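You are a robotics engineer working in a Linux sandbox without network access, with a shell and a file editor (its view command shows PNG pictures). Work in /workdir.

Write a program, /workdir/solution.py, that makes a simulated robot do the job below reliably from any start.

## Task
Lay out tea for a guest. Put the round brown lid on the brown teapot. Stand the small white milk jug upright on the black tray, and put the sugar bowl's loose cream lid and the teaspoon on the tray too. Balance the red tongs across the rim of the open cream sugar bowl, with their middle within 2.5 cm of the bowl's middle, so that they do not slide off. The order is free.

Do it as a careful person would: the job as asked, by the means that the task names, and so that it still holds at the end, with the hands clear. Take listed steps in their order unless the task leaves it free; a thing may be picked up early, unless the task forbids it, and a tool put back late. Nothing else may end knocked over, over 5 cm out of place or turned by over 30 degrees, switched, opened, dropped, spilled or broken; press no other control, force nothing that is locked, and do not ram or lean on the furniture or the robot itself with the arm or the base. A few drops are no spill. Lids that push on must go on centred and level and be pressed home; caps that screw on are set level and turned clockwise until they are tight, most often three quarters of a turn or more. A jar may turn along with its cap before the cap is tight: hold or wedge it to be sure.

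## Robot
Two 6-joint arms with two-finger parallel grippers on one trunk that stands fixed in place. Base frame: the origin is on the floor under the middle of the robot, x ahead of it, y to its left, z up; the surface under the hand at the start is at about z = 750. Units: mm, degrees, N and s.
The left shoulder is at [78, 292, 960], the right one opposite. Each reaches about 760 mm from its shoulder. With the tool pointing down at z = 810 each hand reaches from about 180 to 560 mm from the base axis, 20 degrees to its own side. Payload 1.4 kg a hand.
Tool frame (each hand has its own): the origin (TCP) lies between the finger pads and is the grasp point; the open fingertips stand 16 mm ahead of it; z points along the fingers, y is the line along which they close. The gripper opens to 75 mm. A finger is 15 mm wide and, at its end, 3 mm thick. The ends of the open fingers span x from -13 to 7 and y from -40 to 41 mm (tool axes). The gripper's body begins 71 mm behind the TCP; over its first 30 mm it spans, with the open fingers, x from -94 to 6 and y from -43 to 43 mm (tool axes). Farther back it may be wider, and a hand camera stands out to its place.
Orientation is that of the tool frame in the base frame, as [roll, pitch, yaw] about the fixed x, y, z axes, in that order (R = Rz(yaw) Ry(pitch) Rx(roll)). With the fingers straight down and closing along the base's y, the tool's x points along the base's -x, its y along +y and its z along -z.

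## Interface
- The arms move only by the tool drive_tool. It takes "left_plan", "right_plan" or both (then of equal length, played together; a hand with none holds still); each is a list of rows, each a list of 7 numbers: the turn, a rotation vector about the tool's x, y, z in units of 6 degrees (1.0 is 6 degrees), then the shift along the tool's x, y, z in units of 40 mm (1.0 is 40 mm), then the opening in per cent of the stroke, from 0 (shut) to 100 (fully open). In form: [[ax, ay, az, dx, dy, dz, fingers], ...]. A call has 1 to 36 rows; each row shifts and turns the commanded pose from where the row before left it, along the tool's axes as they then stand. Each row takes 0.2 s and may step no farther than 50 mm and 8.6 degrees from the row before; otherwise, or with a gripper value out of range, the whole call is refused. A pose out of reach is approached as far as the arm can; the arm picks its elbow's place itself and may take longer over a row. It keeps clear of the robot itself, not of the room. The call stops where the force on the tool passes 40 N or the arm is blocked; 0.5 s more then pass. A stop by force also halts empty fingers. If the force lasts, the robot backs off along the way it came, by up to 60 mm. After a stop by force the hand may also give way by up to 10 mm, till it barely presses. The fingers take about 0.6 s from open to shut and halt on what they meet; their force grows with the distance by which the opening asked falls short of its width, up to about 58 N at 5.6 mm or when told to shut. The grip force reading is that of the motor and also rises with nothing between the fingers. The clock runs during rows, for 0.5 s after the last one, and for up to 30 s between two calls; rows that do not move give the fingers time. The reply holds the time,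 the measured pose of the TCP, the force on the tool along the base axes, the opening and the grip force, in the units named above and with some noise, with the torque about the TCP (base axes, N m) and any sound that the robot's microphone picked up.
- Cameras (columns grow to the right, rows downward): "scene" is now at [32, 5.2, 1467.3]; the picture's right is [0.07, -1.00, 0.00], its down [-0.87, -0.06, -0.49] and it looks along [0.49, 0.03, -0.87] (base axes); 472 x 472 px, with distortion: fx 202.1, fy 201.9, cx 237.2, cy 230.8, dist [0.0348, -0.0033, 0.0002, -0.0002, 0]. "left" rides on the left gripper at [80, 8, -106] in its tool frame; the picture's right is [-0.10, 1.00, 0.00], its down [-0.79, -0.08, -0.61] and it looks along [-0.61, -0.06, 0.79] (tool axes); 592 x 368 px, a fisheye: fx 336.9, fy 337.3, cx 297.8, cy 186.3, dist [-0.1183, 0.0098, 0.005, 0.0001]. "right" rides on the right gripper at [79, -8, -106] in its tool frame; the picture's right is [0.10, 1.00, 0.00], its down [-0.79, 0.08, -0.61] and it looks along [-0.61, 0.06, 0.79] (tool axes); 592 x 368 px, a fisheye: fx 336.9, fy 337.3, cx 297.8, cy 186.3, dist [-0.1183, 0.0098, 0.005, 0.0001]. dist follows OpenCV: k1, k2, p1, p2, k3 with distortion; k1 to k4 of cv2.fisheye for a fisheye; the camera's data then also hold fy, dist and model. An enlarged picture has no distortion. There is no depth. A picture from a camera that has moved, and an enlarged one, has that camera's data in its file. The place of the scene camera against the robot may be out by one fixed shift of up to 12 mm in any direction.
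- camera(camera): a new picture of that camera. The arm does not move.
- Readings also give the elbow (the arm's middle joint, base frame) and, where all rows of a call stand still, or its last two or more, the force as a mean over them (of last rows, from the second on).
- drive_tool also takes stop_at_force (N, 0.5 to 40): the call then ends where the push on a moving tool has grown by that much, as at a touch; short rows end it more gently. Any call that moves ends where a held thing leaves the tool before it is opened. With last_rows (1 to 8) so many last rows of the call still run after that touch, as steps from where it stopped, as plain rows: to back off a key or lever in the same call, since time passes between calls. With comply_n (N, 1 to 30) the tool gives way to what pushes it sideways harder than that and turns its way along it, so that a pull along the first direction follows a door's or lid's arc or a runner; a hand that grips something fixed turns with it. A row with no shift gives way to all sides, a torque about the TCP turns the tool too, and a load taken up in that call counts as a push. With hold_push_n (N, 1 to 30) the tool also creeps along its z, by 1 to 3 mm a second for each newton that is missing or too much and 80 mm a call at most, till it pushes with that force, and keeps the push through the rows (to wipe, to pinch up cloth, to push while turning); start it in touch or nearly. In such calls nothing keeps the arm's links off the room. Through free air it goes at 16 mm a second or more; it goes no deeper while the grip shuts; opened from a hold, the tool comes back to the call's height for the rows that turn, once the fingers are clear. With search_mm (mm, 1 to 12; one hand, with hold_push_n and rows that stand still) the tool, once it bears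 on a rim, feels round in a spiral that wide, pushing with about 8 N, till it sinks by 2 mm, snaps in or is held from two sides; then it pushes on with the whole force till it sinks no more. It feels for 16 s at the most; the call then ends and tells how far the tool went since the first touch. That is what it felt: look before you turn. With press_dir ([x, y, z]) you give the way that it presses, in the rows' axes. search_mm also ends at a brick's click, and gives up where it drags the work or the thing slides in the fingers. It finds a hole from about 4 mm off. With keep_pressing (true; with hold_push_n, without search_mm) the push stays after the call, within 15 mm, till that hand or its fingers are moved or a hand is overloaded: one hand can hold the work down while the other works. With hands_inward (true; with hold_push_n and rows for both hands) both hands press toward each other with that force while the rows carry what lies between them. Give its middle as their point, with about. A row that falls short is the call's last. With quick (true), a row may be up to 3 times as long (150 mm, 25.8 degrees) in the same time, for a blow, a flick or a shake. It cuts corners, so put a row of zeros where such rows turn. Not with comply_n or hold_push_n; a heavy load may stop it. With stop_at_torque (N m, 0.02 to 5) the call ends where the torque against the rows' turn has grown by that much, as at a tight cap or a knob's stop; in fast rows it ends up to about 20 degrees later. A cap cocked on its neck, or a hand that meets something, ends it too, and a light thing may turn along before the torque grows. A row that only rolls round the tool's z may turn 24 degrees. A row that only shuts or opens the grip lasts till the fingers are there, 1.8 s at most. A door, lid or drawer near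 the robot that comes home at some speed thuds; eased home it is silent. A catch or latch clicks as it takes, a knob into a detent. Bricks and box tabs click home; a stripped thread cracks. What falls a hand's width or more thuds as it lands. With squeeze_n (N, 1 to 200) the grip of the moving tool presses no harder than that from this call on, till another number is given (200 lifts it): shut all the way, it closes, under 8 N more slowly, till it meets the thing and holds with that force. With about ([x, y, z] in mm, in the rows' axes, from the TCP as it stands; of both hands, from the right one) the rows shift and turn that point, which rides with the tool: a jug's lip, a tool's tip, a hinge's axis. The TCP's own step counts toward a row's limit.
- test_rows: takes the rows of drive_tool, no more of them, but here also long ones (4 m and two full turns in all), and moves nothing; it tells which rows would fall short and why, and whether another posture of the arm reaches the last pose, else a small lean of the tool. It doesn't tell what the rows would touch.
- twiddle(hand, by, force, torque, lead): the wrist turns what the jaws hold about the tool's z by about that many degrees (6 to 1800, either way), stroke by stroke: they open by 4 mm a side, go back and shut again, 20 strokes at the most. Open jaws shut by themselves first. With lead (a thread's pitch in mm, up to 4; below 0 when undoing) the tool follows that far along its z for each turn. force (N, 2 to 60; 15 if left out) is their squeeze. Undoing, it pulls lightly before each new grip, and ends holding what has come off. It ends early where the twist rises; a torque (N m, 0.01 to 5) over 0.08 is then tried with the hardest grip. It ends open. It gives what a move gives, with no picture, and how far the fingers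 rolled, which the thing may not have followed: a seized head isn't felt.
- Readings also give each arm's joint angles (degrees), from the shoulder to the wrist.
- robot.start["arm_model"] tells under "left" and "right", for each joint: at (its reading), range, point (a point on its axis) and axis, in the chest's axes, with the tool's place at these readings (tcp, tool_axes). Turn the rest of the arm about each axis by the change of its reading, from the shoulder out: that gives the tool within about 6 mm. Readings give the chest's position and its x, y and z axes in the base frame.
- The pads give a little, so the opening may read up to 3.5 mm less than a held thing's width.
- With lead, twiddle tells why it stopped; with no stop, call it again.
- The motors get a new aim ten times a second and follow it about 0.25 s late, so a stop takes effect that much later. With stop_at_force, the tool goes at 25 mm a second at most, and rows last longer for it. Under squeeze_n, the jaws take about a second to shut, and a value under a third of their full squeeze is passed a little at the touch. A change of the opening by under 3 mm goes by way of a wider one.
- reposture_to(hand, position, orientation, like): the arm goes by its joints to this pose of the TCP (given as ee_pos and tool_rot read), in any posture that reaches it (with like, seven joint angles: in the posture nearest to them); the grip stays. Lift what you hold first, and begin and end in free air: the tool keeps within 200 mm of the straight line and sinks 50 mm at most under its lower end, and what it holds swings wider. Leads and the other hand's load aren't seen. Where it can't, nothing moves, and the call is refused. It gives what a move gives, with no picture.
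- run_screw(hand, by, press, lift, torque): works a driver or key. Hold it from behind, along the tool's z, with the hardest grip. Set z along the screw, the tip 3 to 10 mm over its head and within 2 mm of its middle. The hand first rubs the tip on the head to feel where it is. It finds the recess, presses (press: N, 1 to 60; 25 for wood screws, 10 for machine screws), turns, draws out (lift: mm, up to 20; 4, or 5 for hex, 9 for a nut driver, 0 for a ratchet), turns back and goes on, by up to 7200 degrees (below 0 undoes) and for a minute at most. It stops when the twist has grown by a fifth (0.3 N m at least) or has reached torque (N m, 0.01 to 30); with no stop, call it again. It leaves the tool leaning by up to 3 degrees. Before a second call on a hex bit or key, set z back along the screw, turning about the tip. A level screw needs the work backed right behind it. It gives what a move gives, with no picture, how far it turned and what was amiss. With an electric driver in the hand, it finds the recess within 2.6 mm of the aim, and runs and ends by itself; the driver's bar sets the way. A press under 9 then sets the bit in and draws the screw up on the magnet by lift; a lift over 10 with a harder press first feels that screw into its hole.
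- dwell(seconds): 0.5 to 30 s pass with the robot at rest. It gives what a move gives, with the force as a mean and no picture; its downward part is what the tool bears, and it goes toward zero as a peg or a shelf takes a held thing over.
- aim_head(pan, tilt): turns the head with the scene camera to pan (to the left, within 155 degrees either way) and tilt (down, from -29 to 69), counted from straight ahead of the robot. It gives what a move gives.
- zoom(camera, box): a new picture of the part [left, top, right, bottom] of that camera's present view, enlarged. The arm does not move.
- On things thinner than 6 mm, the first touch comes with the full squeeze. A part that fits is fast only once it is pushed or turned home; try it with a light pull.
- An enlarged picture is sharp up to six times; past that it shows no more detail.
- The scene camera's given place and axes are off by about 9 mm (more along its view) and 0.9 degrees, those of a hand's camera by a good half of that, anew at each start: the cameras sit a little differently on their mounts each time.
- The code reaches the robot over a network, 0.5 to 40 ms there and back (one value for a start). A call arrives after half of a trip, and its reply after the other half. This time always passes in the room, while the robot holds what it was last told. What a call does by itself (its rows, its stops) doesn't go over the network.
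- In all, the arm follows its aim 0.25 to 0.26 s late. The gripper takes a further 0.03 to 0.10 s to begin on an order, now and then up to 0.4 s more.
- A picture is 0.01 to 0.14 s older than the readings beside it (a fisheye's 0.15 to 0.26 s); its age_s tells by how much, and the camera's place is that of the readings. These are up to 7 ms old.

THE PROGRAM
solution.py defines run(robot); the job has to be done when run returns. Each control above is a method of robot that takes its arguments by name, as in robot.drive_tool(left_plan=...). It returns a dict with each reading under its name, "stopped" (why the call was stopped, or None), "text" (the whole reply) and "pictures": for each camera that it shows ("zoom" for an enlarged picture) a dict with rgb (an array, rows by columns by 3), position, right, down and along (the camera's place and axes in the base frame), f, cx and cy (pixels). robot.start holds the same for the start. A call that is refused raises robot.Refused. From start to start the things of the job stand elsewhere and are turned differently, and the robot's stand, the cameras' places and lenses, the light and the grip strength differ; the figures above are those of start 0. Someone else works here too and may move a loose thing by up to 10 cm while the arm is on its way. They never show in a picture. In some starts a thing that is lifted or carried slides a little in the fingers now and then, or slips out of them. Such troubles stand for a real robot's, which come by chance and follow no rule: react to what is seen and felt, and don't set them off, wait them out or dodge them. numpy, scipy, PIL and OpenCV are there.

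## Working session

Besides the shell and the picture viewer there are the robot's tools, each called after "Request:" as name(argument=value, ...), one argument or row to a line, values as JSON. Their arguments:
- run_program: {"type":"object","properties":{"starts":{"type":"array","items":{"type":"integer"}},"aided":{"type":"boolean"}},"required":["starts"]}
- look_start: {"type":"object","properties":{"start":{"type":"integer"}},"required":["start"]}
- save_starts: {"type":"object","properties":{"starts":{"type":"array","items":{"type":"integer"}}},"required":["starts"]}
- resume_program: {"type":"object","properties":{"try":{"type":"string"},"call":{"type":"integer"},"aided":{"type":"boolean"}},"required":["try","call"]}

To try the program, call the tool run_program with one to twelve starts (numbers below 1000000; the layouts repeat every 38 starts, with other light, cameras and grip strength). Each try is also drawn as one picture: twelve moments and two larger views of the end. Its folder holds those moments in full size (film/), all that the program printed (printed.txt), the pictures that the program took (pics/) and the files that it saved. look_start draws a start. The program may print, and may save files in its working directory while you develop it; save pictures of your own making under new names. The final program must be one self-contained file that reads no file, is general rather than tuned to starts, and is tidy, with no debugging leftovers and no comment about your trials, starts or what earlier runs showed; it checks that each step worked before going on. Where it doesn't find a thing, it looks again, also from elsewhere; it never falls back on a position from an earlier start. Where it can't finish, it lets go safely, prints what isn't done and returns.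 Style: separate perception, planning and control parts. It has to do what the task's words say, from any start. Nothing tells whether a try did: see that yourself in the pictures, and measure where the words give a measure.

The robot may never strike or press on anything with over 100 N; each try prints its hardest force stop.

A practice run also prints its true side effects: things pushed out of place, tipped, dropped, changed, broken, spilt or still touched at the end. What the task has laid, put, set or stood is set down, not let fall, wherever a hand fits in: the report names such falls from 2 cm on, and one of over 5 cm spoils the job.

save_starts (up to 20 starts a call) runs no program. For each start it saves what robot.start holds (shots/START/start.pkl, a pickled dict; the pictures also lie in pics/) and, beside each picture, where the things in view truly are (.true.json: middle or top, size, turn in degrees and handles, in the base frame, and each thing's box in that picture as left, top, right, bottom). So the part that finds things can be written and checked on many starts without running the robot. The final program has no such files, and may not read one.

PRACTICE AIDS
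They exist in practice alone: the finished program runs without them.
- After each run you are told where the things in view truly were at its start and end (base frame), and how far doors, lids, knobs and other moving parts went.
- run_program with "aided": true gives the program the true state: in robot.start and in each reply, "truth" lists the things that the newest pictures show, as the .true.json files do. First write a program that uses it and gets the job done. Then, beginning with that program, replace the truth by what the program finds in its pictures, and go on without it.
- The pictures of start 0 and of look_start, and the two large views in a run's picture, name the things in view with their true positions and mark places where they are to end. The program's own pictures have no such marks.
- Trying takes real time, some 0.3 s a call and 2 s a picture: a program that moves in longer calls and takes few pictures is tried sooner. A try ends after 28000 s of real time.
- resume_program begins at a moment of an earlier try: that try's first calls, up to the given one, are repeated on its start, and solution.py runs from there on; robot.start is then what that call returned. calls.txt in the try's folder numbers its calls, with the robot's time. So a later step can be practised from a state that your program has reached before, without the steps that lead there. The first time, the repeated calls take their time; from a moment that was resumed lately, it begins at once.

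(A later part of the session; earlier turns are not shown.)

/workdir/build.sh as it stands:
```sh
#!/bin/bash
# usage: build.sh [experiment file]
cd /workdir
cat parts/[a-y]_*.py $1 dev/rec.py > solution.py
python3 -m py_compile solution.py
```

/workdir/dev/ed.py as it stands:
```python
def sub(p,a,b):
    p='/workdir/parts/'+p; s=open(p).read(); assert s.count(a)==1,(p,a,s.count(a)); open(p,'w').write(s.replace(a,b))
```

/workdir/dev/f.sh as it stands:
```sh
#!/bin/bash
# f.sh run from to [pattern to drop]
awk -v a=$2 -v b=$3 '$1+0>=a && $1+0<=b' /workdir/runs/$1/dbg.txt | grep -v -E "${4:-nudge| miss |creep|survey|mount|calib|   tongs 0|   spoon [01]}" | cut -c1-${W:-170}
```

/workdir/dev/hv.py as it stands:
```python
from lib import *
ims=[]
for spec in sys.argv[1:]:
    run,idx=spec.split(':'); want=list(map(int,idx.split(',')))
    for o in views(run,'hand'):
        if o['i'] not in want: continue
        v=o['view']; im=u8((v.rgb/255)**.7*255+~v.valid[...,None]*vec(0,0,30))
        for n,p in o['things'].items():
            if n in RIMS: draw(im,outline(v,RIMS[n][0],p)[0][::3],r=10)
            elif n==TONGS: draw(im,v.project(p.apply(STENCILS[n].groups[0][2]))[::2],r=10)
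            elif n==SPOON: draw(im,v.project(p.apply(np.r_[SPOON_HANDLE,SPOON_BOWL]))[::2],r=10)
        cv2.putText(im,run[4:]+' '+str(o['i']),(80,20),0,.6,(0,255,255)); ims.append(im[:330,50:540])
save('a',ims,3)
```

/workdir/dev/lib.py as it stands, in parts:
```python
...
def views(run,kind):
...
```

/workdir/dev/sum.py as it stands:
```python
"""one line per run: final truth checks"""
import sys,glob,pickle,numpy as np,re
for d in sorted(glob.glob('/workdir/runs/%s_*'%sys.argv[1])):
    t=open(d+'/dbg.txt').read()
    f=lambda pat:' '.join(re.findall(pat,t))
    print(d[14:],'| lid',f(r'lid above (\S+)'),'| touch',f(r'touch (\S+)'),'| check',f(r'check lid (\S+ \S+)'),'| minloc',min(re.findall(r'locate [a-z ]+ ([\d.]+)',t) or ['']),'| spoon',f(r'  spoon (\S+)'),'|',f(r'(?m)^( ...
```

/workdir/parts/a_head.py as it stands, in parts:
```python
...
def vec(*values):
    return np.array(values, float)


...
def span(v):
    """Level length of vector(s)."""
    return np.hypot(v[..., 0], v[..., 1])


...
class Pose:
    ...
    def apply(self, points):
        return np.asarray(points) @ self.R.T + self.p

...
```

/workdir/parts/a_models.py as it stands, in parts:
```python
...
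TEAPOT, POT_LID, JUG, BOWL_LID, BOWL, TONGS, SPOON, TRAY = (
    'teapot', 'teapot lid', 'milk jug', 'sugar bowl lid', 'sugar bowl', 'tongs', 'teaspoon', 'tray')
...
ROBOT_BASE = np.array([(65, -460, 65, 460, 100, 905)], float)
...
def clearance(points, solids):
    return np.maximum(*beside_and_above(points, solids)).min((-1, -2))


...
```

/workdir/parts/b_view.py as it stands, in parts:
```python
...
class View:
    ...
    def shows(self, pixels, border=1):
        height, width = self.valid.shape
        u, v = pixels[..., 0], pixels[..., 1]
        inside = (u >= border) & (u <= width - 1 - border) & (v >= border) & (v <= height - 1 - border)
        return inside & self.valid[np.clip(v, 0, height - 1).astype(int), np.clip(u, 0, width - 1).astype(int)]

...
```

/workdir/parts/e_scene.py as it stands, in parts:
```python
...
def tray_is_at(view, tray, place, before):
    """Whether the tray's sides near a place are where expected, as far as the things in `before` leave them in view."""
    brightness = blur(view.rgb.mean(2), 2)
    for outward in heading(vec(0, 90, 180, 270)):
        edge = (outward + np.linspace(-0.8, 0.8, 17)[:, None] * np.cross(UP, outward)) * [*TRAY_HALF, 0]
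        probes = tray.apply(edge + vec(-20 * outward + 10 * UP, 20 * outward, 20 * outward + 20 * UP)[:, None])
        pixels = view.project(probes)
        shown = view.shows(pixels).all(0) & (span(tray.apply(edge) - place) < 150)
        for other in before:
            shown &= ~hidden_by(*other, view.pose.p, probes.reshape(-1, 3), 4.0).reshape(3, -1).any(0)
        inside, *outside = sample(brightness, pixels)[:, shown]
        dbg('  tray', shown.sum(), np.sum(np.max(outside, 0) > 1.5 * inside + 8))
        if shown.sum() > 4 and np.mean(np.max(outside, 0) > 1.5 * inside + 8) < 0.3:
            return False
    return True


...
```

Request:
run_program(
  starts=[144,145,146,147,148,149,150,151,152,153,154,155],
  aided=true,
)

```text
start 144: the program ran to its end; ended at 337 s after 357 calls; force stops 0; side effects: none; picture: runs/034_start144/film.png
truly, at the start (base frame, mm): teapot lid middle [519.0, 156.0, 770.0], turned -78.0 degrees; teapot middle [484.0, 363.0, 797.0], turned 29.0 degrees; milk jug middle [508.0, -110.0, 800.0], turned 0.0 degrees; tea tray top [360.0, -320.0, 755.0], turned -90.0 degrees; sugar bowl lid middle [515.0, 2.0, 768.0], turned 75.0 degrees; teaspoon middle [281.0, -55.0, 757.0], turned -75.0 degrees; tongs middle [327.0, 368.0, 765.0], turned -90.0 degrees; sugar bowl middle [316.0, 150.0, 782.0], turned 84.0 degrees; leather tray middle [360.0, -320.0, 761.0], turned -90.0 degrees; mobile phone middle [563.0, 529.0, 755.0], turned -84.0 degrees; top desk drawer middle [409.0, 30.0, 613.0], slid to 0.0 (shut 0.0, open 360.0)
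truly, at the end (base frame, mm): teapot lid middle [487.0, 366.0, 854.0], turned -42.0 degrees; teapot middle [484.0, 363.0, 797.0], turned 29.0 degrees; milk jug middle [378.0, -408.0, 805.0], turned -32.0 degrees; tea tray top [360.0, -320.0, 755.0], turned -90.0 degrees; sugar bowl lid middle [328.0, -236.0, 773.0], turned 43.0 degrees; teaspoon middle [362.0, -321.0, 762.0], turned 177.0 degrees; tongs middle [310.0, 148.0, 824.0], turned 150.0 degrees; sugar bowl middle [316.0, 150.0, 782.0], turned 84.0 degrees; leather tray middle [360.0, -320.0, 761.0], turned -90.0 degrees; tea bag middle [497.0, -560.0, 760.0]; mobile phone middle [563.0, 529.0, 755.0], turned -84.0 degrees; tea bag middle [560.0, -558.0, 760.0]; bamboo dish middle [560.0, -558.0, 757.0], turned -89.0 degrees
truly, parts that move: top desk drawer slides from 0 (shut) to 360 (open) mm: 0 at the start, 0 to 0 on the way, 0 at the end; kettle lid turns from 0 (shut) to 80 (open) degrees: 0 at the start, 0 to 0 on the way, 0 at the end; kettle lid button slides from 0 (shut) to 3 (open) mm: -0 at the start, -0 to -0 on the way, -0 at the end; kettle switch turns from 0 (shut) to 14 (open) degrees: 0 at the start, 0 to 0 on the way, 0 at the end; desk light switch rocker turns from -7 (shut) to 7 (open) degrees: 7 at the start, 7 to 7 on the way, 7 at the end; earbud case lid turns from 0 (shut) to 100 (open) degrees: -0 at the start, -0 to -0 on the way, -0 at the end; middle desk drawer slides from 0 (shut) to 360 (open) mm: 0 at the start, 0 to 0 on the way, 0 at the end
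Tea is laid out.

start 145: the program ran to its end; ended at 436 s after 465 calls; force stops 0; side effects: none; picture: runs/034_start145/film.png
truly, at the start (base frame, mm): teapot lid middle [497.0, 289.0, 770.0], turned -99.0 degrees; teapot middle [636.0, 264.0, 797.0], turned -94.0 degrees; milk jug middle [493.0, -50.0, 800.0], turned 173.0 degrees; tea tray top [410.0, -270.0, 755.0], turned -90.0 degrees; sugar bowl lid middle [629.0, -73.0, 768.0], turned -32.0 degrees; teaspoon middle [471.0, 78.0, 757.0], turned 80.0 degrees; tongs middle [366.0, 420.0, 765.0], turned -90.0 degrees; sugar bowl middle [297.0, 210.0, 782.0], turned 3.0 degrees; leather tray middle [410.0, -270.0, 761.0], turned -90.0 degrees; top desk drawer middle [459.0, 80.0, 613.0], slid to 0.0 (shut 0.0, open 360.0); mobile phone middle [613.0, 579.0, 755.0], turned -84.0 degrees
truly, at the end (base frame, mm): teapot lid middle [638.0, 260.0, 854.0], turned -57.0 degrees; teapot middle [636.0, 264.0, 797.0], turned -94.0 degrees; milk jug middle [407.0, -347.0, 805.0], turned 167.0 degrees; tea tray top [410.0, -270.0, 755.0], turned -90.0 degrees; sugar bowl lid middle [448.0, -192.0, 773.0], turned -67.0 degrees; teaspoon middle [376.0, -206.0, 762.0], turned 91.0 degrees; tongs middle [291.0, 207.0, 824.0], turned 151.0 degrees; sugar bowl middle [297.0, 210.0, 782.0], turned 3.0 degrees; leather tray middle [410.0, -270.0, 761.0], turned -90.0 degrees; tea bag middle [547.0, -510.0, 760.0]
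truly, parts that move: top desk drawer slides from 0 (shut) to 360 (open) mm: 0 at the start, 0 to 0 on the way, 0 at the end; kettle lid turns from 0 (shut) to 80 (open) degrees: 0 at the start, 0 to 0 on the way, 0 at the end; kettle switch turns from 0 (shut) to 14 (open) degrees: 0 at the start, 0 to 0 on the way, 0 at the end; kettle lid button slides from 0 (shut) to 3 (open) mm: -0 at the start, -0 to -0 on the way, -0 at the end; desk light switch rocker turns from -7 (shut) to 7 (open) degrees: 7 at the start, 7 to 7 on the way, 7 at the end; middle desk drawer slides from 0 (shut) to 360 (open) mm: 0 at the start, 0 to 0 on the way, 0 at the end; earbud case lid turns from 0 (shut) to 100 (open) degrees: -0 at the start, -0 to -0 on the way, -0 at the end
Moving the teapot lid: the hand camera does not find the teapot lid.
Moving the teapot lid: the fingers do not hold the teapot lid.
Moving the teaspoon: the fingers do not hold the teaspoon.
Tea is laid out.

start 146: the program ran to its end; ended at 413 s after 434 calls; force stops 0; side effects: none; picture: runs/034_start146/film.png
truly, at the start (base frame, mm): teapot lid middle [452.0, 129.0, 770.0], turned -5.0 degrees; teapot middle [577.0, 350.0, 797.0], turned 0.0 degrees; milk jug middle [510.0, -93.0, 800.0], turned -178.0 degrees; tea tray top [297.0, -272.0, 755.0], turned 84.0 degrees; sugar bowl lid middle [495.0, 16.0, 768.0], turned -165.0 degrees; teaspoon middle [383.0, -8.0, 757.0], turned 57.0 degrees; tongs middle [349.0, 417.0, 765.0], turned -90.0 degrees; sugar bowl middle [264.0, 243.0, 782.0], turned -80.0 degrees; leather tray middle [297.0, -272.0, 761.0], turned 84.0 degrees; top desk drawer middle [409.0, 80.0, 613.0], slid to 0.0 (shut 0.0, open 360.0); stoneware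 cup middle [719.0, 187.0, 785.0], turned 111.0 degrees; stoneware cup middle [719.0, 275.0, 785.0], turned 44.0 degrees; kettle lid middle [763.0, 76.0, 896.0], turned to 0.0 degrees (shut 0.0, open 80.0)
truly, at the end (base frame, mm): teapot lid middle [581.0, 352.0, 854.0], turned 25.0 degrees; teapot middle [577.0, 350.0, 797.0], turned 0.0 degrees; milk jug middle [307.0, -382.0, 805.0], turned -164.0 degrees; tea tray top [297.0, -272.0, 755.0], turned 84.0 degrees; sugar bowl lid middle [286.0, -194.0, 773.0], turned 172.0 degrees; teaspoon middle [318.0, -297.0, 762.0], turned 44.0 degrees; tongs middle [258.0, 245.0, 824.0], turned 114.0 degrees; sugar bowl middle [264.0, 243.0, 782.0], turned -80.0 degrees; leather tray middle [297.0, -272.0, 761.0], turned 84.0 degrees; tea bag middle [497.0, -510.0, 760.0]; tea bag middle [560.0, -508.0, 760.0]; bamboo dish middle [560.0, -508.0, 757.0], turned -89.0 degrees; mobile phone middle [563.0, 579.0, 755.0], turned -84.0 degrees
truly, parts that move: top desk drawer slides from 0 (shut) to 360 (open) mm: 0 at the start, 0 to 0 on the way, 0 at the end; kettle lid turns from 0 (shut) to 80 (open) degrees: 0 at the start, 0 to 0 on the way, 0 at the end; kettle lid button slides from 0 (shut) to 3 (open) mm: -0 at the start, -0 to -0 on the way, -0 at the end; kettle switch turns from 0 (shut) to 14 (open) degrees: 0 at the start, 0 to 0 on the way, 0 at the end; desk light switch rocker turns from -7 (shut) to 7 (open) degrees: 7 at the start, 7 to 7 on the way, 7 at the end; earbud case lid turns from 0 (shut) to 100 (open) degrees: -0 at the start, -0 to -0 on the way, -0 at the end; middle desk drawer slides from 0 (shut) to 360 (open) mm: 0 at the start, 0 to 0 on the way, 0 at the end
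Moving the teaspoon: the tray is not where it was.
Tea is laid out.

start 147: the program ran to its end; ended at 349 s after 376 calls; force stops 0; side effects: none; picture: runs/034_start147/film.png
truly, at the start (base frame, mm): teapot lid middle [643.0, 282.0, 770.0], turned -13.0 degrees; teapot middle [710.0, 479.0, 797.0], turned -10.0 degrees; milk jug middle [608.0, -10.0, 800.0], turned 0.0 degrees; tea tray top [415.0, -266.0, 755.0], turned 93.0 degrees; sugar bowl lid middle [706.0, 108.0, 768.0], turned 139.0 degrees; teaspoon middle [447.0, -51.0, 757.0], turned 17.0 degrees; tongs middle [553.0, 276.0, 765.0], turned -90.0 degrees; sugar bowl middle [473.0, 135.0, 782.0], turned 99.0 degrees; leather tray middle [415.0, -266.0, 761.0], turned 93.0 degrees
truly, at the end (base frame, mm): teapot lid middle [712.0, 479.0, 854.0], turned 5.0 degrees; teapot middle [710.0, 479.0, 797.0], turned -10.0 degrees; milk jug middle [443.0, -344.0, 805.0], turned -17.0 degrees; tea tray top [415.0, -266.0, 755.0], turned 93.0 degrees; sugar bowl lid middle [378.0, -167.0, 773.0], turned 99.0 degrees; teaspoon middle [416.0, -241.0, 762.0], turned 8.0 degrees; tongs middle [473.0, 139.0, 824.0], turned -22.0 degrees; sugar bowl middle [473.0, 135.0, 782.0], turned 99.0 degrees; leather tray middle [415.0, -266.0, 761.0], turned 93.0 degrees; tea bag middle [597.0, -460.0, 760.0]
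truly, parts that move: top desk drawer slides from 0 (shut) to 360 (open) mm: 0 at the start, 0 to 0 on the way, 0 at the end; kettle lid turns from 0 (shut) to 80 (open) degrees: 0 at the start, 0 to 0 on the way, 0 at the end; kettle switch turns from 0 (shut) to 14 (open) degrees: 0 at the start, 0 to 0 on the way, 0 at the end; kettle lid button slides from 0 (shut) to 3 (open) mm: -0 at the start, -0 to -0 on the way, -0 at the end; earbud case lid turns from 0 (shut) to 100 (open) degrees: -0 at the start, -0 to -0 on the way, -0 at the end; middle desk drawer slides from 0 (shut) to 360 (open) mm: 0 at the start, 0 to 0 on the way, 0 at the end
Tea is laid out.

start 148: the program ran to its end; ended at 352 s after 370 calls; force stops 0; side effects: none; picture: runs/034_start148/film.png
truly, at the start (base frame, mm): teapot lid middle [566.0, 141.0, 770.0], turned -125.0 degrees; teapot middle [632.0, 341.0, 797.0], turned -83.0 degrees; milk jug middle [576.0, -42.0, 800.0], turned 22.0 degrees; tea tray top [400.0, -335.0, 755.0], turned 85.0 degrees; sugar bowl lid middle [687.0, 109.0, 768.0], turned 120.0 degrees; teaspoon middle [385.0, -77.0, 757.0], turned 41.0 degrees; tongs middle [345.0, 250.0, 765.0], turned -90.0 degrees; sugar bowl middle [386.0, 61.0, 782.0], turned 155.0 degrees; leather tray middle [400.0, -335.0, 761.0], turned 85.0 degrees
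truly, at the end (base frame, mm): teapot lid middle [632.0, 339.0, 854.0], turned -104.0 degrees; teapot middle [632.0, 341.0, 797.0], turned -83.0 degrees; milk jug middle [384.0, -424.0, 805.0], turned -25.0 degrees; tea tray top [400.0, -335.0, 755.0], turned 85.0 degrees; sugar bowl lid middle [371.0, -254.0, 773.0], turned 99.0 degrees; teaspoon middle [400.0, -358.0, 762.0], turned -10.0 degrees; tongs middle [388.0, 64.0, 824.0], turned -36.0 degrees; sugar bowl middle [386.0, 61.0, 782.0], turned 155.0 degrees; leather tray middle [400.0, -335.0, 761.0], turned 85.0 degrees
truly, parts that move: top desk drawer slides from 0 (shut) to 360 (open) mm: 0 at the start, 0 to 0 on the way, 0 at the end; kettle lid turns from 0 (shut) to 80 (open) degrees: 0 at the start, 0 to 0 on the way, 0 at the end; kettle switch turns from 0 (shut) to 14 (open) degrees: 0 at the start, 0 to 0 on the way, 0 at the end; desk light switch rocker turns from -7 (shut) to 7 (open) degrees: 7 at the start, 7 to 7 on the way, 7 at the end; kettle lid button slides from 0 (shut) to 3 (open) mm: -0 at the start, -0 to -0 on the way, -0 at the end; earbud case lid turns from 0 (shut) to 100 (open) degrees: -0 at the start, -0 to -0 on the way, -0 at the end; middle desk drawer slides from 0 (shut) to 360 (open) mm: 0 at the start, 0 to 0 on the way, 0 at the end
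Tea is laid out.

start 149: the program ran to its end; ended at 345 s after 362 calls; force stops 0; side effects: none; picture: runs/034_start149/film.png
truly, at the start (base frame, mm): teapot lid middle [488.0, 180.0, 770.0], turned 164.0 degrees; teapot middle [517.0, 401.0, 797.0], turned -82.0 degrees; milk jug middle [532.0, -9.0, 800.0], turned -109.0 degrees; tea tray top [336.0, -271.0, 755.0], turned -90.0 degrees; sugar bowl lid middle [602.0, 127.0, 768.0], turned 148.0 degrees; teaspoon middle [363.0, 15.0, 757.0], turned -133.0 degrees; tongs middle [293.0, 427.0, 765.0], turned -90.0 degrees; sugar bowl middle [248.0, 263.0, 782.0], turned -79.0 degrees; leather tray middle [336.0, -271.0, 761.0], turned -90.0 degrees; top desk drawer middle [409.0, 80.0, 613.0], slid to 0.0 (shut 0.0, open 360.0); stoneware cup middle [719.0, 187.0, 785.0], turned 111.0 degrees; stoneware cup middle [719.0, 275.0, 785.0], turned 44.0 degrees
truly, at the end (base frame, mm): teapot lid middle [518.0, 398.0, 854.0], turned -168.0 degrees; teapot middle [517.0, 401.0, 797.0], turned -82.0 degrees; milk jug middle [360.0, -357.0, 805.0], turned -171.0 degrees; tea tray top [336.0, -271.0, 755.0], turned -90.0 degrees; sugar bowl lid middle [307.0, -193.0, 773.0], turned 102.0 degrees; teaspoon middle [354.0, -278.0, 762.0], turned -153.0 degrees; tongs middle [242.0, 267.0, 824.0], turned 109.0 degrees; sugar bowl middle [248.0, 263.0, 782.0], turned -79.0 degrees; leather tray middle [336.0, -271.0, 761.0], turned -90.0 degrees; tea bag middle [497.0, -510.0, 760.0]; tea bag middle [560.0, -508.0, 760.0]; bamboo dish middle [560.0, -508.0, 757.0], turned -89.0 degrees; mobile phone middle [563.0, 579.0, 755.0], turned -84.0 degrees
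truly, parts that move: top desk drawer slides from 0 (shut) to 360 (open) mm: 0 at the start, 0 to 0 on the way, 0 at the end; kettle lid turns from 0 (shut) to 80 (open) degrees: 0 at the start, 0 to 0 on the way, 0 at the end; kettle switch turns from 0 (shut) to 14 (open) degrees: 0 at the start, 0 to 0 on the way, 0 at the end; kettle lid button slides from 0 (shut) to 3 (open) mm: -0 at the start, -0 to -0 on the way, -0 at the end; desk light switch rocker turns from -7 (shut) to 7 (open) degrees: 7 at the start, 7 to 7 on the way, 7 at the end; earbud case lid turns from 0 (shut) to 100 (open) degrees: -0 at the start, -0 to -0 on the way, -0 at the end; middle desk drawer slides from 0 (shut) to 360 (open) mm: 0 at the start, 0 to 0 on the way, 0 at the end
Tea is laid out.

start 150: the program ran to its end; ended at 389 s after 395 calls; force stops 0; side effects: none; picture: runs/034_start150/film.png
truly, at the start (base frame, mm): teapot lid middle [548.0, 226.0, 770.0], turned -8.0 degrees; teapot middle [596.0, 405.0, 797.0], turned -94.0 degrees; milk jug middle [600.0, 53.0, 800.0], turned -132.0 degrees; tea tray top [476.0, -190.0, 755.0], turned 90.0 degrees; sugar bowl lid middle [689.0, 197.0, 768.0], turned 155.0 degrees; teaspoon middle [324.0, 56.0, 757.0], turned -75.0 degrees; tongs middle [403.0, 445.0, 765.0], turned -90.0 degrees; sugar bowl middle [409.0, 242.0, 782.0], turned -130.0 degrees; leather tray middle [476.0, -190.0, 761.0], turned 90.0 degrees; top desk drawer middle [509.0, 130.0, 613.0], slid to 0.0 (shut 0.0, open 360.0)
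truly, at the end (base frame, mm): teapot lid middle [594.0, 402.0, 854.0], turned 52.0 degrees; teapot middle [596.0, 405.0, 797.0], turned -94.0 degrees; milk jug middle [501.0, -271.0, 805.0], turned -172.0 degrees; tea tray top [476.0, -190.0, 755.0], turned 90.0 degrees; sugar bowl lid middle [445.0, -108.0, 773.0], turned 140.0 degrees; teaspoon middle [481.0, -208.0, 762.0], turned -171.0 degrees; tongs middle [399.0, 238.0, 824.0], turned 170.0 degrees; sugar bowl middle [409.0, 242.0, 782.0], turned -130.0 degrees; tea bag middle [597.0, -460.0, 760.0]
truly, parts that move: top desk drawer slides from 0 (shut) to 360 (open) mm: 0 at the start, 0 to 0 on the way, 0 at the end; kettle lid turns from 0 (shut) to 80 (open) degrees: 0 at the start, 0 to 0 on the way, 0 at the end; kettle switch turns from 0 (shut) to 14 (open) degrees: 0 at the start, 0 to 0 on the way, 0 at the end; kettle lid button slides from 0 (shut) to 3 (open) mm: -0 at the start, -0 to -0 on the way, -0 at the end; earbud case lid turns from 0 (shut) to 100 (open) degrees: -0 at the start, -0 to -0 on the way, -0 at the end; middle desk drawer slides from 0 (shut) to 360 (open) mm: 0 at the start, 0 to 0 on the way, 0 at the end; desk light switch rocker turns from -7 (shut) to 7 (open) degrees: 7 at the start, 7 to 7 on the way, 7 at the end
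Moving the teaspoon: the hand camera does not find the teaspoon.
Tea is laid out.

start 151: the program ran to its end; ended at 332 s after 359 calls; force stops 0; side effects: none; picture: runs/034_start151/film.png
truly, at the start (base frame, mm): teapot lid middle [538.0, 165.0, 770.0], turned 165.0 degrees; teapot middle [591.0, 364.0, 797.0], turned -61.0 degrees; milk jug middle [558.0, -60.0, 800.0], turned 0.0 degrees; tea tray top [353.0, -233.0, 755.0], turned -84.0 degrees; sugar bowl lid middle [524.0, 50.0, 768.0], turned 59.0 degrees; teaspoon middle [369.0, -9.0, 757.0], turned -170.0 degrees; tongs middle [448.0, 353.0, 765.0], turned -90.0 degrees; sugar bowl middle [354.0, 96.0, 782.0], turned 67.0 degrees; leather tray middle [353.0, -233.0, 761.0], turned -84.0 degrees; top desk drawer middle [459.0, 80.0, 613.0], slid to 0.0 (shut 0.0, open 360.0)
truly, at the end (base frame, mm): teapot lid middle [590.0, 361.0, 854.0], turned -173.0 degrees; teapot middle [591.0, 364.0, 797.0], turned -61.0 degrees; milk jug middle [381.0, -313.0, 805.0], turned -9.0 degrees; tea tray top [353.0, -233.0, 755.0], turned -84.0 degrees; sugar bowl lid middle [327.0, -159.0, 773.0], turned 8.0 degrees; teaspoon middle [357.0, -254.0, 762.0], turned -173.0 degrees; tongs middle [347.0, 92.0, 824.0], turned 145.0 degrees; sugar bowl middle [354.0, 96.0, 782.0], turned 67.0 degrees; leather tray middle [353.0, -233.0, 761.0], turned -84.0 degrees; tea bag middle [547.0, -510.0, 760.0]
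truly, parts that move: top desk drawer slides from 0 (shut) to 360 (open) mm: 0 at the start, 0 to 0 on the way, 0 at the end; kettle lid turns from 0 (shut) to 80 (open) degrees: 0 at the start, 0 to 0 on the way, 0 at the end; kettle switch turns from 0 (shut) to 14 (open) degrees: 0 at the start, 0 to 0 on the way, 0 at the end; desk light switch rocker turns from -7 (shut) to 7 (open) degrees: 7 at the start, 7 to 7 on the way, 7 at the end; kettle lid button slides from 0 (shut) to 3 (open) mm: -0 at the start, -0 to -0 on the way, -0 at the end; earbud case lid turns from 0 (shut) to 100 (open) degrees: -0 at the start, -0 to -0 on the way, -0 at the end; middle desk drawer slides from 0 (shut) to 360 (open) mm: 0 at the start, 0 to 0 on the way, 0 at the end
Tea is laid out.

start 152: the program ran to its end; ended at 351 s after 371 calls; force stops 0; side effects: none; picture: runs/034_start152/film.png
truly, at the start (base frame, mm): teapot lid middle [564.0, 174.0, 770.0], turned 173.0 degrees; teapot middle [627.0, 350.0, 797.0], turned 0.0 degrees; milk jug middle [515.0, 46.0, 800.0], turned 75.0 degrees; tea tray top [372.0, -278.0, 755.0], turned -1.0 degrees; sugar bowl lid middle [650.0, 69.0, 768.0], turned -95.0 degrees; teaspoon middle [332.0, -50.0, 757.0], turned 14.0 degrees; tongs middle [341.0, 410.0, 765.0], turned -90.0 degrees; sugar bowl middle [426.0, 232.0, 782.0], turned 124.0 degrees; leather tray middle [372.0, -278.0, 761.0], turned -1.0 degrees; top desk drawer middle [459.0, 80.0, 613.0], slid to 0.0 (shut 0.0, open 360.0)
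truly, at the end (base frame, mm): teapot lid middle [629.0, 351.0, 854.0], turned 142.0 degrees; teapot middle [627.0, 350.0, 797.0], turned 0.0 degrees; milk jug middle [481.0, -309.0, 805.0], turned 68.0 degrees; tea tray top [372.0, -278.0, 755.0], turned -1.0 degrees; sugar bowl lid middle [335.0, -245.0, 773.0], turned -117.0 degrees; teaspoon middle [416.0, -288.0, 762.0], turned 23.0 degrees; tongs middle [419.0, 228.0, 824.0], turned 170.0 degrees; sugar bowl middle [426.0, 232.0, 782.0], turned 124.0 degrees; leather tray middle [372.0, -278.0, 761.0], turned -1.0 degrees; tea bag middle [547.0, -510.0, 760.0]
truly, parts that move: top desk drawer slides from 0 (shut) to 360 (open) mm: 0 at the start, 0 to 0 on the way, 0 at the end; kettle lid turns from 0 (shut) to 80 (open) degrees: 0 at the start, 0 to 0 on the way, 0 at the end; kettle switch turns from 0 (shut) to 14 (open) degrees: 0 at the start, 0 to 0 on the way, 0 at the end; desk light switch rocker turns from -7 (shut) to 7 (open) degrees: 7 at the start, 7 to 7 on the way, 7 at the end; kettle lid button slides from 0 (shut) to 3 (open) mm: -0 at the start, -0 to -0 on the way, -0 at the end; earbud case lid turns from 0 (shut) to 100 (open) degrees: -0 at the start, -0 to -0 on the way, -0 at the end; middle desk drawer slides from 0 (shut) to 360 (open) mm: 0 at the start, 0 to 0 on the way, 0 at the end
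Tea is laid out.

start 153: the program ran to its end; ended at 352 s after 363 calls; force stops 0; side effects: none; picture: runs/034_start153/film.png
truly, at the start (base frame, mm): teapot lid middle [594.0, 215.0, 770.0], turned 63.0 degrees; teapot middle [636.0, 390.0, 797.0], turned -94.0 degrees; milk jug middle [571.0, -52.0, 800.0], turned 175.0 degrees; tea tray top [410.0, -270.0, 755.0], turned -90.0 degrees; sugar bowl lid middle [530.0, 67.0, 768.0], turned -153.0 degrees; teaspoon middle [325.0, -16.0, 757.0], turned -54.0 degrees; tongs middle [451.0, 282.0, 765.0], turned -90.0 degrees; sugar bowl middle [295.0, 130.0, 782.0], turned 0.0 degrees; leather tray middle [410.0, -270.0, 761.0], turned -90.0 degrees; top desk drawer middle [459.0, 80.0, 613.0], slid to 0.0 (shut 0.0, open 360.0); mobile phone middle [613.0, 579.0, 755.0], turned -84.0 degrees
truly, at the end (base frame, mm): teapot lid middle [638.0, 388.0, 854.0], turned 52.0 degrees; teapot middle [636.0, 390.0, 797.0], turned -94.0 degrees; milk jug middle [431.0, -345.0, 805.0], turned 162.0 degrees; tea tray top [410.0, -270.0, 755.0], turned -90.0 degrees; sugar bowl lid middle [373.0, -191.0, 773.0], turned 176.0 degrees; teaspoon middle [408.0, -271.0, 762.0], turned -154.0 degrees; tongs middle [298.0, 133.0, 824.0], turned -46.0 degrees; sugar bowl middle [295.0, 130.0, 782.0], turned 1.0 degrees; leather tray middle [410.0, -270.0, 761.0], turned -90.0 degrees; tea bag middle [547.0, -510.0, 760.0]
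truly, parts that move: top desk drawer slides from 0 (shut) to 360 (open) mm: 0 at the start, 0 to 0 on the way, 0 at the end; kettle lid turns from 0 (shut) to 80 (open) degrees: 0 at the start, 0 to 0 on the way, 0 at the end; kettle switch turns from 0 (shut) to 14 (open) degrees: 0 at the start, 0 to 0 on the way, 0 at the end; kettle lid button slides from 0 (shut) to 3 (open) mm: -0 at the start, -0 to -0 on the way, -0 at the end; desk light switch rocker turns from -7 (shut) to 7 (open) degrees: 7 at the start, 7 to 7 on the way, 7 at the end; earbud case lid turns from 0 (shut) to 100 (open) degrees: -0 at the start, -0 to -0 on the way, -0 at the end; middle desk drawer slides from 0 (shut) to 360 (open) mm: 0 at the start, 0 to 0 on the way, 0 at the end
Tea is laid out.

start 154: the program ran to its end; ended at 359 s after 383 calls; force stops 0; side effects: none; picture: runs/034_start154/film.png
truly, at the start (base frame, mm): teapot lid middle [569.0, 174.0, 770.0], turned 92.0 degrees; teapot middle [537.0, 357.0, 797.0], turned -48.0 degrees; milk jug middle [558.0, -60.0, 800.0], turned 0.0 degrees; tea tray top [410.0, -270.0, 755.0], turned -90.0 degrees; sugar bowl lid middle [576.0, 59.0, 768.0], turned -18.0 degrees; teaspoon middle [377.0, -30.0, 757.0], turned 147.0 degrees; tongs middle [325.0, 305.0, 765.0], turned -90.0 degrees; sugar bowl middle [364.0, 96.0, 782.0], turned 119.0 degrees; leather tray middle [410.0, -270.0, 761.0], turned -90.0 degrees; mobile phone middle [613.0, 579.0, 755.0], turned -84.0 degrees
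truly, at the end (base frame, mm): teapot lid middle [541.0, 356.0, 854.0], turned 111.0 degrees; teapot middle [537.0, 357.0, 797.0], turned -48.0 degrees; milk jug middle [432.0, -353.0, 805.0], turned -15.0 degrees; tea tray top [410.0, -270.0, 755.0], turned -90.0 degrees; sugar bowl lid middle [376.0, -190.0, 773.0], turned -50.0 degrees; teaspoon middle [427.0, -270.0, 762.0], turned 26.0 degrees; tongs middle [357.0, 95.0, 824.0], turned 146.0 degrees; sugar bowl middle [364.0, 96.0, 782.0], turned 119.0 degrees; leather tray middle [410.0, -270.0, 761.0], turned -90.0 degrees; tea bag middle [547.0, -510.0, 760.0]
truly, parts that move: top desk drawer slides from 0 (shut) to 360 (open) mm: 0 at the start, 0 to 0 on the way, 0 at the end; kettle lid turns from 0 (shut) to 80 (open) degrees: 0 at the start, 0 to 0 on the way, 0 at the end; kettle switch turns from 0 (shut) to 14 (open) degrees: 0 at the start, 0 to 0 on the way, 0 at the end; desk light switch rocker turns from -7 (shut) to 7 (open) degrees: 7 at the start, 7 to 7 on the way, 7 at the end; kettle lid button slides from 0 (shut) to 3 (open) mm: -0 at the start, -0 to -0 on the way, -0 at the end; earbud case lid turns from 0 (shut) to 100 (open) degrees: -0 at the start, -0 to -0 on the way, -0 at the end; middle desk drawer slides from 0 (shut) to 360 (open) mm: 0 at the start, 0 to 0 on the way, 0 at the end
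Moving the teaspoon: the hand camera does not find the teaspoon.
Tea is laid out.

start 155: the program ran to its end; ended at 343 s after 363 calls; force stops 0; side effects: none; picture: runs/034_start155/film.png
truly, at the start (base frame, mm): teapot lid middle [552.0, 225.0, 770.0], turned 73.0 degrees; teapot middle [679.0, 453.0, 797.0], turned 180.0 degrees; milk jug middle [558.0, -60.0, 800.0], turned 0.0 degrees; tea tray top [410.0, -270.0, 755.0], turned -90.0 degrees; sugar bowl lid middle [567.0, 121.0, 768.0], turned 11.0 degrees; teaspoon middle [400.0, 59.0, 757.0], turned -12.0 degrees; tongs middle [346.0, 349.0, 765.0], turned -90.0 degrees; sugar bowl middle [429.0, 190.0, 782.0], turned 102.0 degrees; leather tray middle [410.0, -270.0, 761.0], turned -90.0 degrees
truly, at the end (base frame, mm): teapot lid middle [676.0, 451.0, 854.0], turned 136.0 degrees; teapot middle [679.0, 453.0, 797.0], turned 180.0 degrees; milk jug middle [432.0, -344.0, 805.0], turned -14.0 degrees; tea tray top [410.0, -270.0, 755.0], turned -90.0 degrees; sugar bowl lid middle [375.0, -185.0, 773.0], turned -56.0 degrees; teaspoon middle [416.0, -263.0, 762.0], turned 29.0 degrees; tongs middle [421.0, 187.0, 824.0], turned 165.0 degrees; sugar bowl middle [429.0, 190.0, 782.0], turned 102.0 degrees; leather tray middle [410.0, -270.0, 761.0], turned -90.0 degrees; tea bag middle [547.0, -510.0, 760.0]
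truly, parts that move: top desk drawer slides from 0 (shut) to 360 (open) mm: 0 at the start, 0 to 0 on the way, 0 at the end; kettle lid turns from 0 (shut) to 80 (open) degrees: 0 at the start, 0 to 0 on the way, 0 at the end; kettle switch turns from 0 (shut) to 14 (open) degrees: 0 at the start, 0 to 0 on the way, 0 at the end; desk light switch rocker turns from -7 (shut) to 7 (open) degrees: 7 at the start, 7 to 7 on the way, 7 at the end; kettle lid button slides from 0 (shut) to 3 (open) mm: -0 at the start, -0 to -0 on the way, -0 at the end; earbud case lid turns from 0 (shut) to 100 (open) degrees: -0 at the start, -0 to -0 on the way, -0 at the end; middle desk drawer slides from 0 (shut) to 360 (open) mm: 0 at the start, 0 to 0 on the way, 0 at the end
Tea is laid out.
```

```bash
cd /workdir; for s in 145 146 150 154; do echo == $s; grep -n -B6 -A3 SETBACK runs/034_start$s/dbg.txt | grep -v -E 'nudge|^--' | cut -d: -f2- | cut -c1-150; done; python3 dev/sum.py 034
```

```text
== 145
11-44        TRUE teapot lid [491. 241. 770.   0.] -99.0 
13-45        TRUE teapot lid [490. 237. 770.   0.] -99.0 
14-47 49.2   locate teapot lid 0.26 [ 7.77 19.08  2.17] [ 0.   -0.01]
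15-47 49.2   tipped 0.31 [ 22.24 -17.6    3.7 ] [0.14 0.28]
47 49.2 SETBACK the hand camera does not find the teapot lid
51-87        TRUE teapot lid [488. 238. 781.   1.] -99.0 
53-88        TRUE teapot lid [489. 237. 779.   1.] -95.0 
55-89        TRUE teapot lid [489. 238. 770.   0.] -91.0 
 stopped in row 1 (left hand): the held thing left the tool; the commanded pose is now the measured one
89 85.0 SETBACK the fingers do not hold the teapot lid
94-132        TRUE teaspoon [471.  79. 764.   4.] 80.0 
96-133        TRUE teaspoon [474.  77. 771.   3.] 80.0 
98-134        TRUE teaspoon [473.  78. 778.   3.] 80.0 
99-135        TRUE teaspoon [471.  73. 757.   3.] 80.0 
135 127.8 SETBACK the fingers do not hold the teaspoon
 stopped in row 1 (left hand): the held thing left the tool; the commanded pose is now the measured one
103-147 135.2   tongs 0.87
== 146
204-212        TRUE teaspoon [384.  -8. 780.   1.] 57.0 
205-213        TRUE teaspoon [383.  -9. 784.   1.] 57.0 
206-215 203.2 carry 3.23 [ 304.71 -296.93  755.  ] 33.42
207-216        TRUE teaspoon [ 315. -297.  799.    1.] 44.0 
208-218 210.0   tray 0 0
209-218 210.0   tray 5 0
218 210.0 SETBACK the tray is not where it was
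212-219        TRUE teaspoon [ 312. -298.  804.    2.] 45.0 
== 150
167-182        TRUE teaspoon [397.  58. 757.  18.] -80.0 
168-183        TRUE teaspoon [408.  59. 757.  18.] -81.0 
169-184 186.9   locate teaspoon 0.22 [-17.78 -21.33   0.  ] 0.0
184 186.9 SETBACK the hand camera does not find the teaspoon
== 154
159-176        TRUE teaspoon [359. -20. 757.   0.] 147.0 
161-177        TRUE teaspoon [319.   4. 757.   0.] 148.0 
162-179 170.8   locate teaspoon 0.36 [-12.67   6.44   0.  ] -5.0
179 170.8 SETBACK the hand camera does not find the teaspoon
034_start144 | lid -6.24 | touch 2.67 -4.97 -3.33 0.24 | check 0.76 0.81 | minloc 0.69 | spoon 0.97 1.12 1.12 0.83 0.87 0.86 | 
034_start145 | lid -4.67 | touch 2.71 -1.38 -0.54 -3.05 | check 0.73 0.54 | minloc 0.26 | spoon 1.0 1.15 1.15 1.16 0.82 0.88 0.85 0.85 0.85 | 47 89 89 135 136
034_start146 | lid -1.96 -8.05 | touch 8.39 -0.62 -3.66 -0.39 -6.81 | check 0.73 1.48 | minloc 0.62 | spoon 1.03 1.18 1.18 1.22 0.89 0.9 0.93 | 218
034_start147 | lid -6.95 | touch -5.43 0.82 4.68 -4.05 | check 0.5 3.43 | minloc 0.48 | spoon 0.92 1.06 0.97 0.97 0.98 0.97 | 
034_start148 | lid -4.86 | touch 5.86 -1.75 -0.19 -2.53 | check 0.75 0.18 | minloc 0.52 | spoon 0.98 1.12 1.12 0.92 1.02 1.02 | 
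034_start149 | lid -7.07 | touch 3.7 -1.96 -1.75 -5.42 | check 0.6 0.4 | minloc 0.64 | spoon 1.04 1.2 1.19 0.93 0.95 0.95 | 
034_start150 | lid -7.15 | touch 3.93 -1.7 1.04 -2.73 | check 0.77 0.52 | minloc 0.22 | spoon 0.88 1.02 1.03 0.85 0.82 0.87 0.86 | 184
034_start151 | lid -7.95 | touch 5.23 -3.14 -2.3 -3.41 | check 0.8 0.52 | minloc 0.71 | spoon 1.07 1.22 1.22 0.94 0.89 0.88 | 
034_start152 | lid -7.56 | touch 6.92 -6.27 1.1 -3.05 | check 0.79 0.44 | minloc 0.65 | spoon 1.05 1.2 1.21 0.91 0.95 0.94 | 
034_start153 | lid -6.13 | touch 4.87 -2.38 -0.8 -5.93 | check 0.54 2.37 | minloc 0.54 | spoon 0.91 1.06 1.06 0.99 0.98 0.97 | 
034_start154 | lid -6.51 | touch 3.97 -2.85 -0.35 -3.33 | check 0.66 0.29 | minloc 0.36 | spoon 1.02 1.17 1.17 1.03 1.0 1.03 1.04 | 179
034_start155 | lid -4.91 | touch 4.55 -5.51 -0.45 -3.05 | check 0.57 1.08 | minloc 0.58 | spoon 0.91 1.06 1.06 0.91 1.0 1.0 | 
```

```bash
cd /workdir/dev; python3 hv.py 034_start146:218 034_start147:$(grep 'check lid' ../runs/034_start147/dbg.txt | cut -d' ' -f1) 034_start153:$(grep 'check lid' ../runs/034_start153/dbg.txt | cut -d' ' -f1); ./f.sh 034_start146 215 330 | grep -v TRUE
```

```text
215 203.2 carry 3.23 [ 304.71 -296.93  755.  ] 33.42
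218 210.0   tray 0 0
218 210.0   tray 5 0
218 210.0 SETBACK the tray is not where it was
221 212.2 carry 2.39 [372.    -8.22 750.  ] 9.91
235 226.8   touch -0.62
252 238.7 MOVE teaspoon right 3.3 True 10.0 [367.51 -13.61 767.85] [ 304.71 -297.82  755.  ]
260 254.7   locate teaspoon 0.7 [-0.22 -0.44  0.  ] 1.07
265 257.9   locate teaspoon 0.73 [-0.44  0.    0.  ] -0.57
273 263.8 pad at [-0.99  0.41 11.16] 749.3
274 266.0 gap 5.5
282 271.3 carry 3.36 [ 304.71 -297.82  755.  ] 34.65
285 277.9   tray 0 0
285 277.9   tray 5 0
298 287.4   touch -3.66
315 297.3 MOVE milk jug right 3.98 True 20.0 [516.53 -93.26 837.4 ] [ 315.14 -378.27  755.  ]
318 309.2   locate milk jug 0.75 [-2.74 -1.09  1.45] [-0.02  0.  ]
323 312.6   locate milk jug 0.7 [-0.36 -0.43  0.27] [-0.02  0.  ]
330 318.0 pad at [-1.39  0.76  9.9 ] 751.72
```

View /workdir/v/a.png

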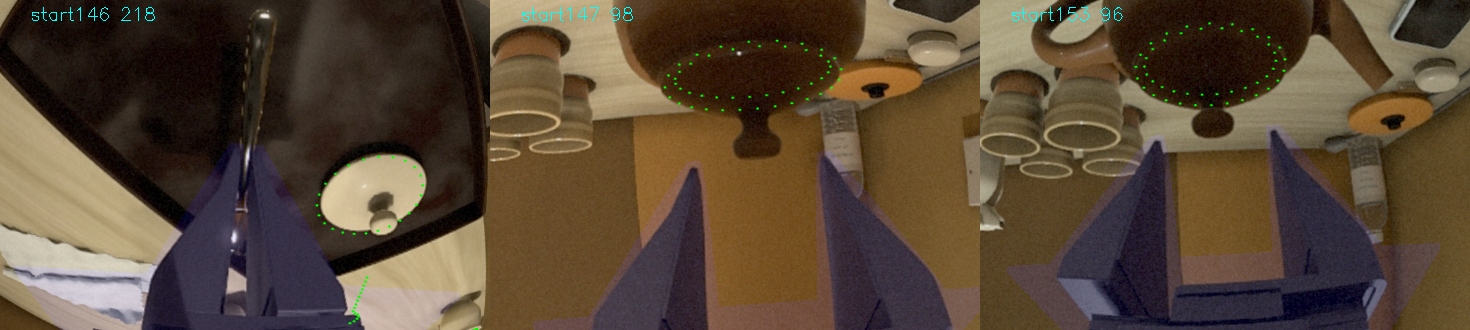

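```bash
cd /workdir/dev; cat > e1.py <<'EOF'
from ed import sub
sub('e_scene.py', '''        shown = view.shows(pixels).all(0) & (span(tray.apply(edge) - place) < 150)
''', '''        shown = view.shows(pixels).all(0) & (span(tray.apply(edge) - place) < 150)
        shown &= clearance(probes[1][:, None], ROBOT_BASE) > 15
''')
EOF
PYTHONPATH=. python3 e1.py; cat > t75.py <<'EOF'
from lib import *
for o in views('034_start146','hand'):
    if o['i'] in (218,285): print(tray_is_at(o['view'],o['things'][TRAY],vec(304.71,-297,755),[(BOWL_LID,o['things'][BOWL_LID])]))
EOF
D=1 python3 t75.py; cd ..; ./build.sh; rm -rf runs/00* runs/01[0-5]*; df -h /workdir | tail -1
```

```text
  tray 0 0   tray 0 0   tray 0 0   tray 10 10 True
  tray 0 0   tray 0 0   tray 0 0   tray 10 10 True
/dev/vda        252G   13G   69G  16% /
```

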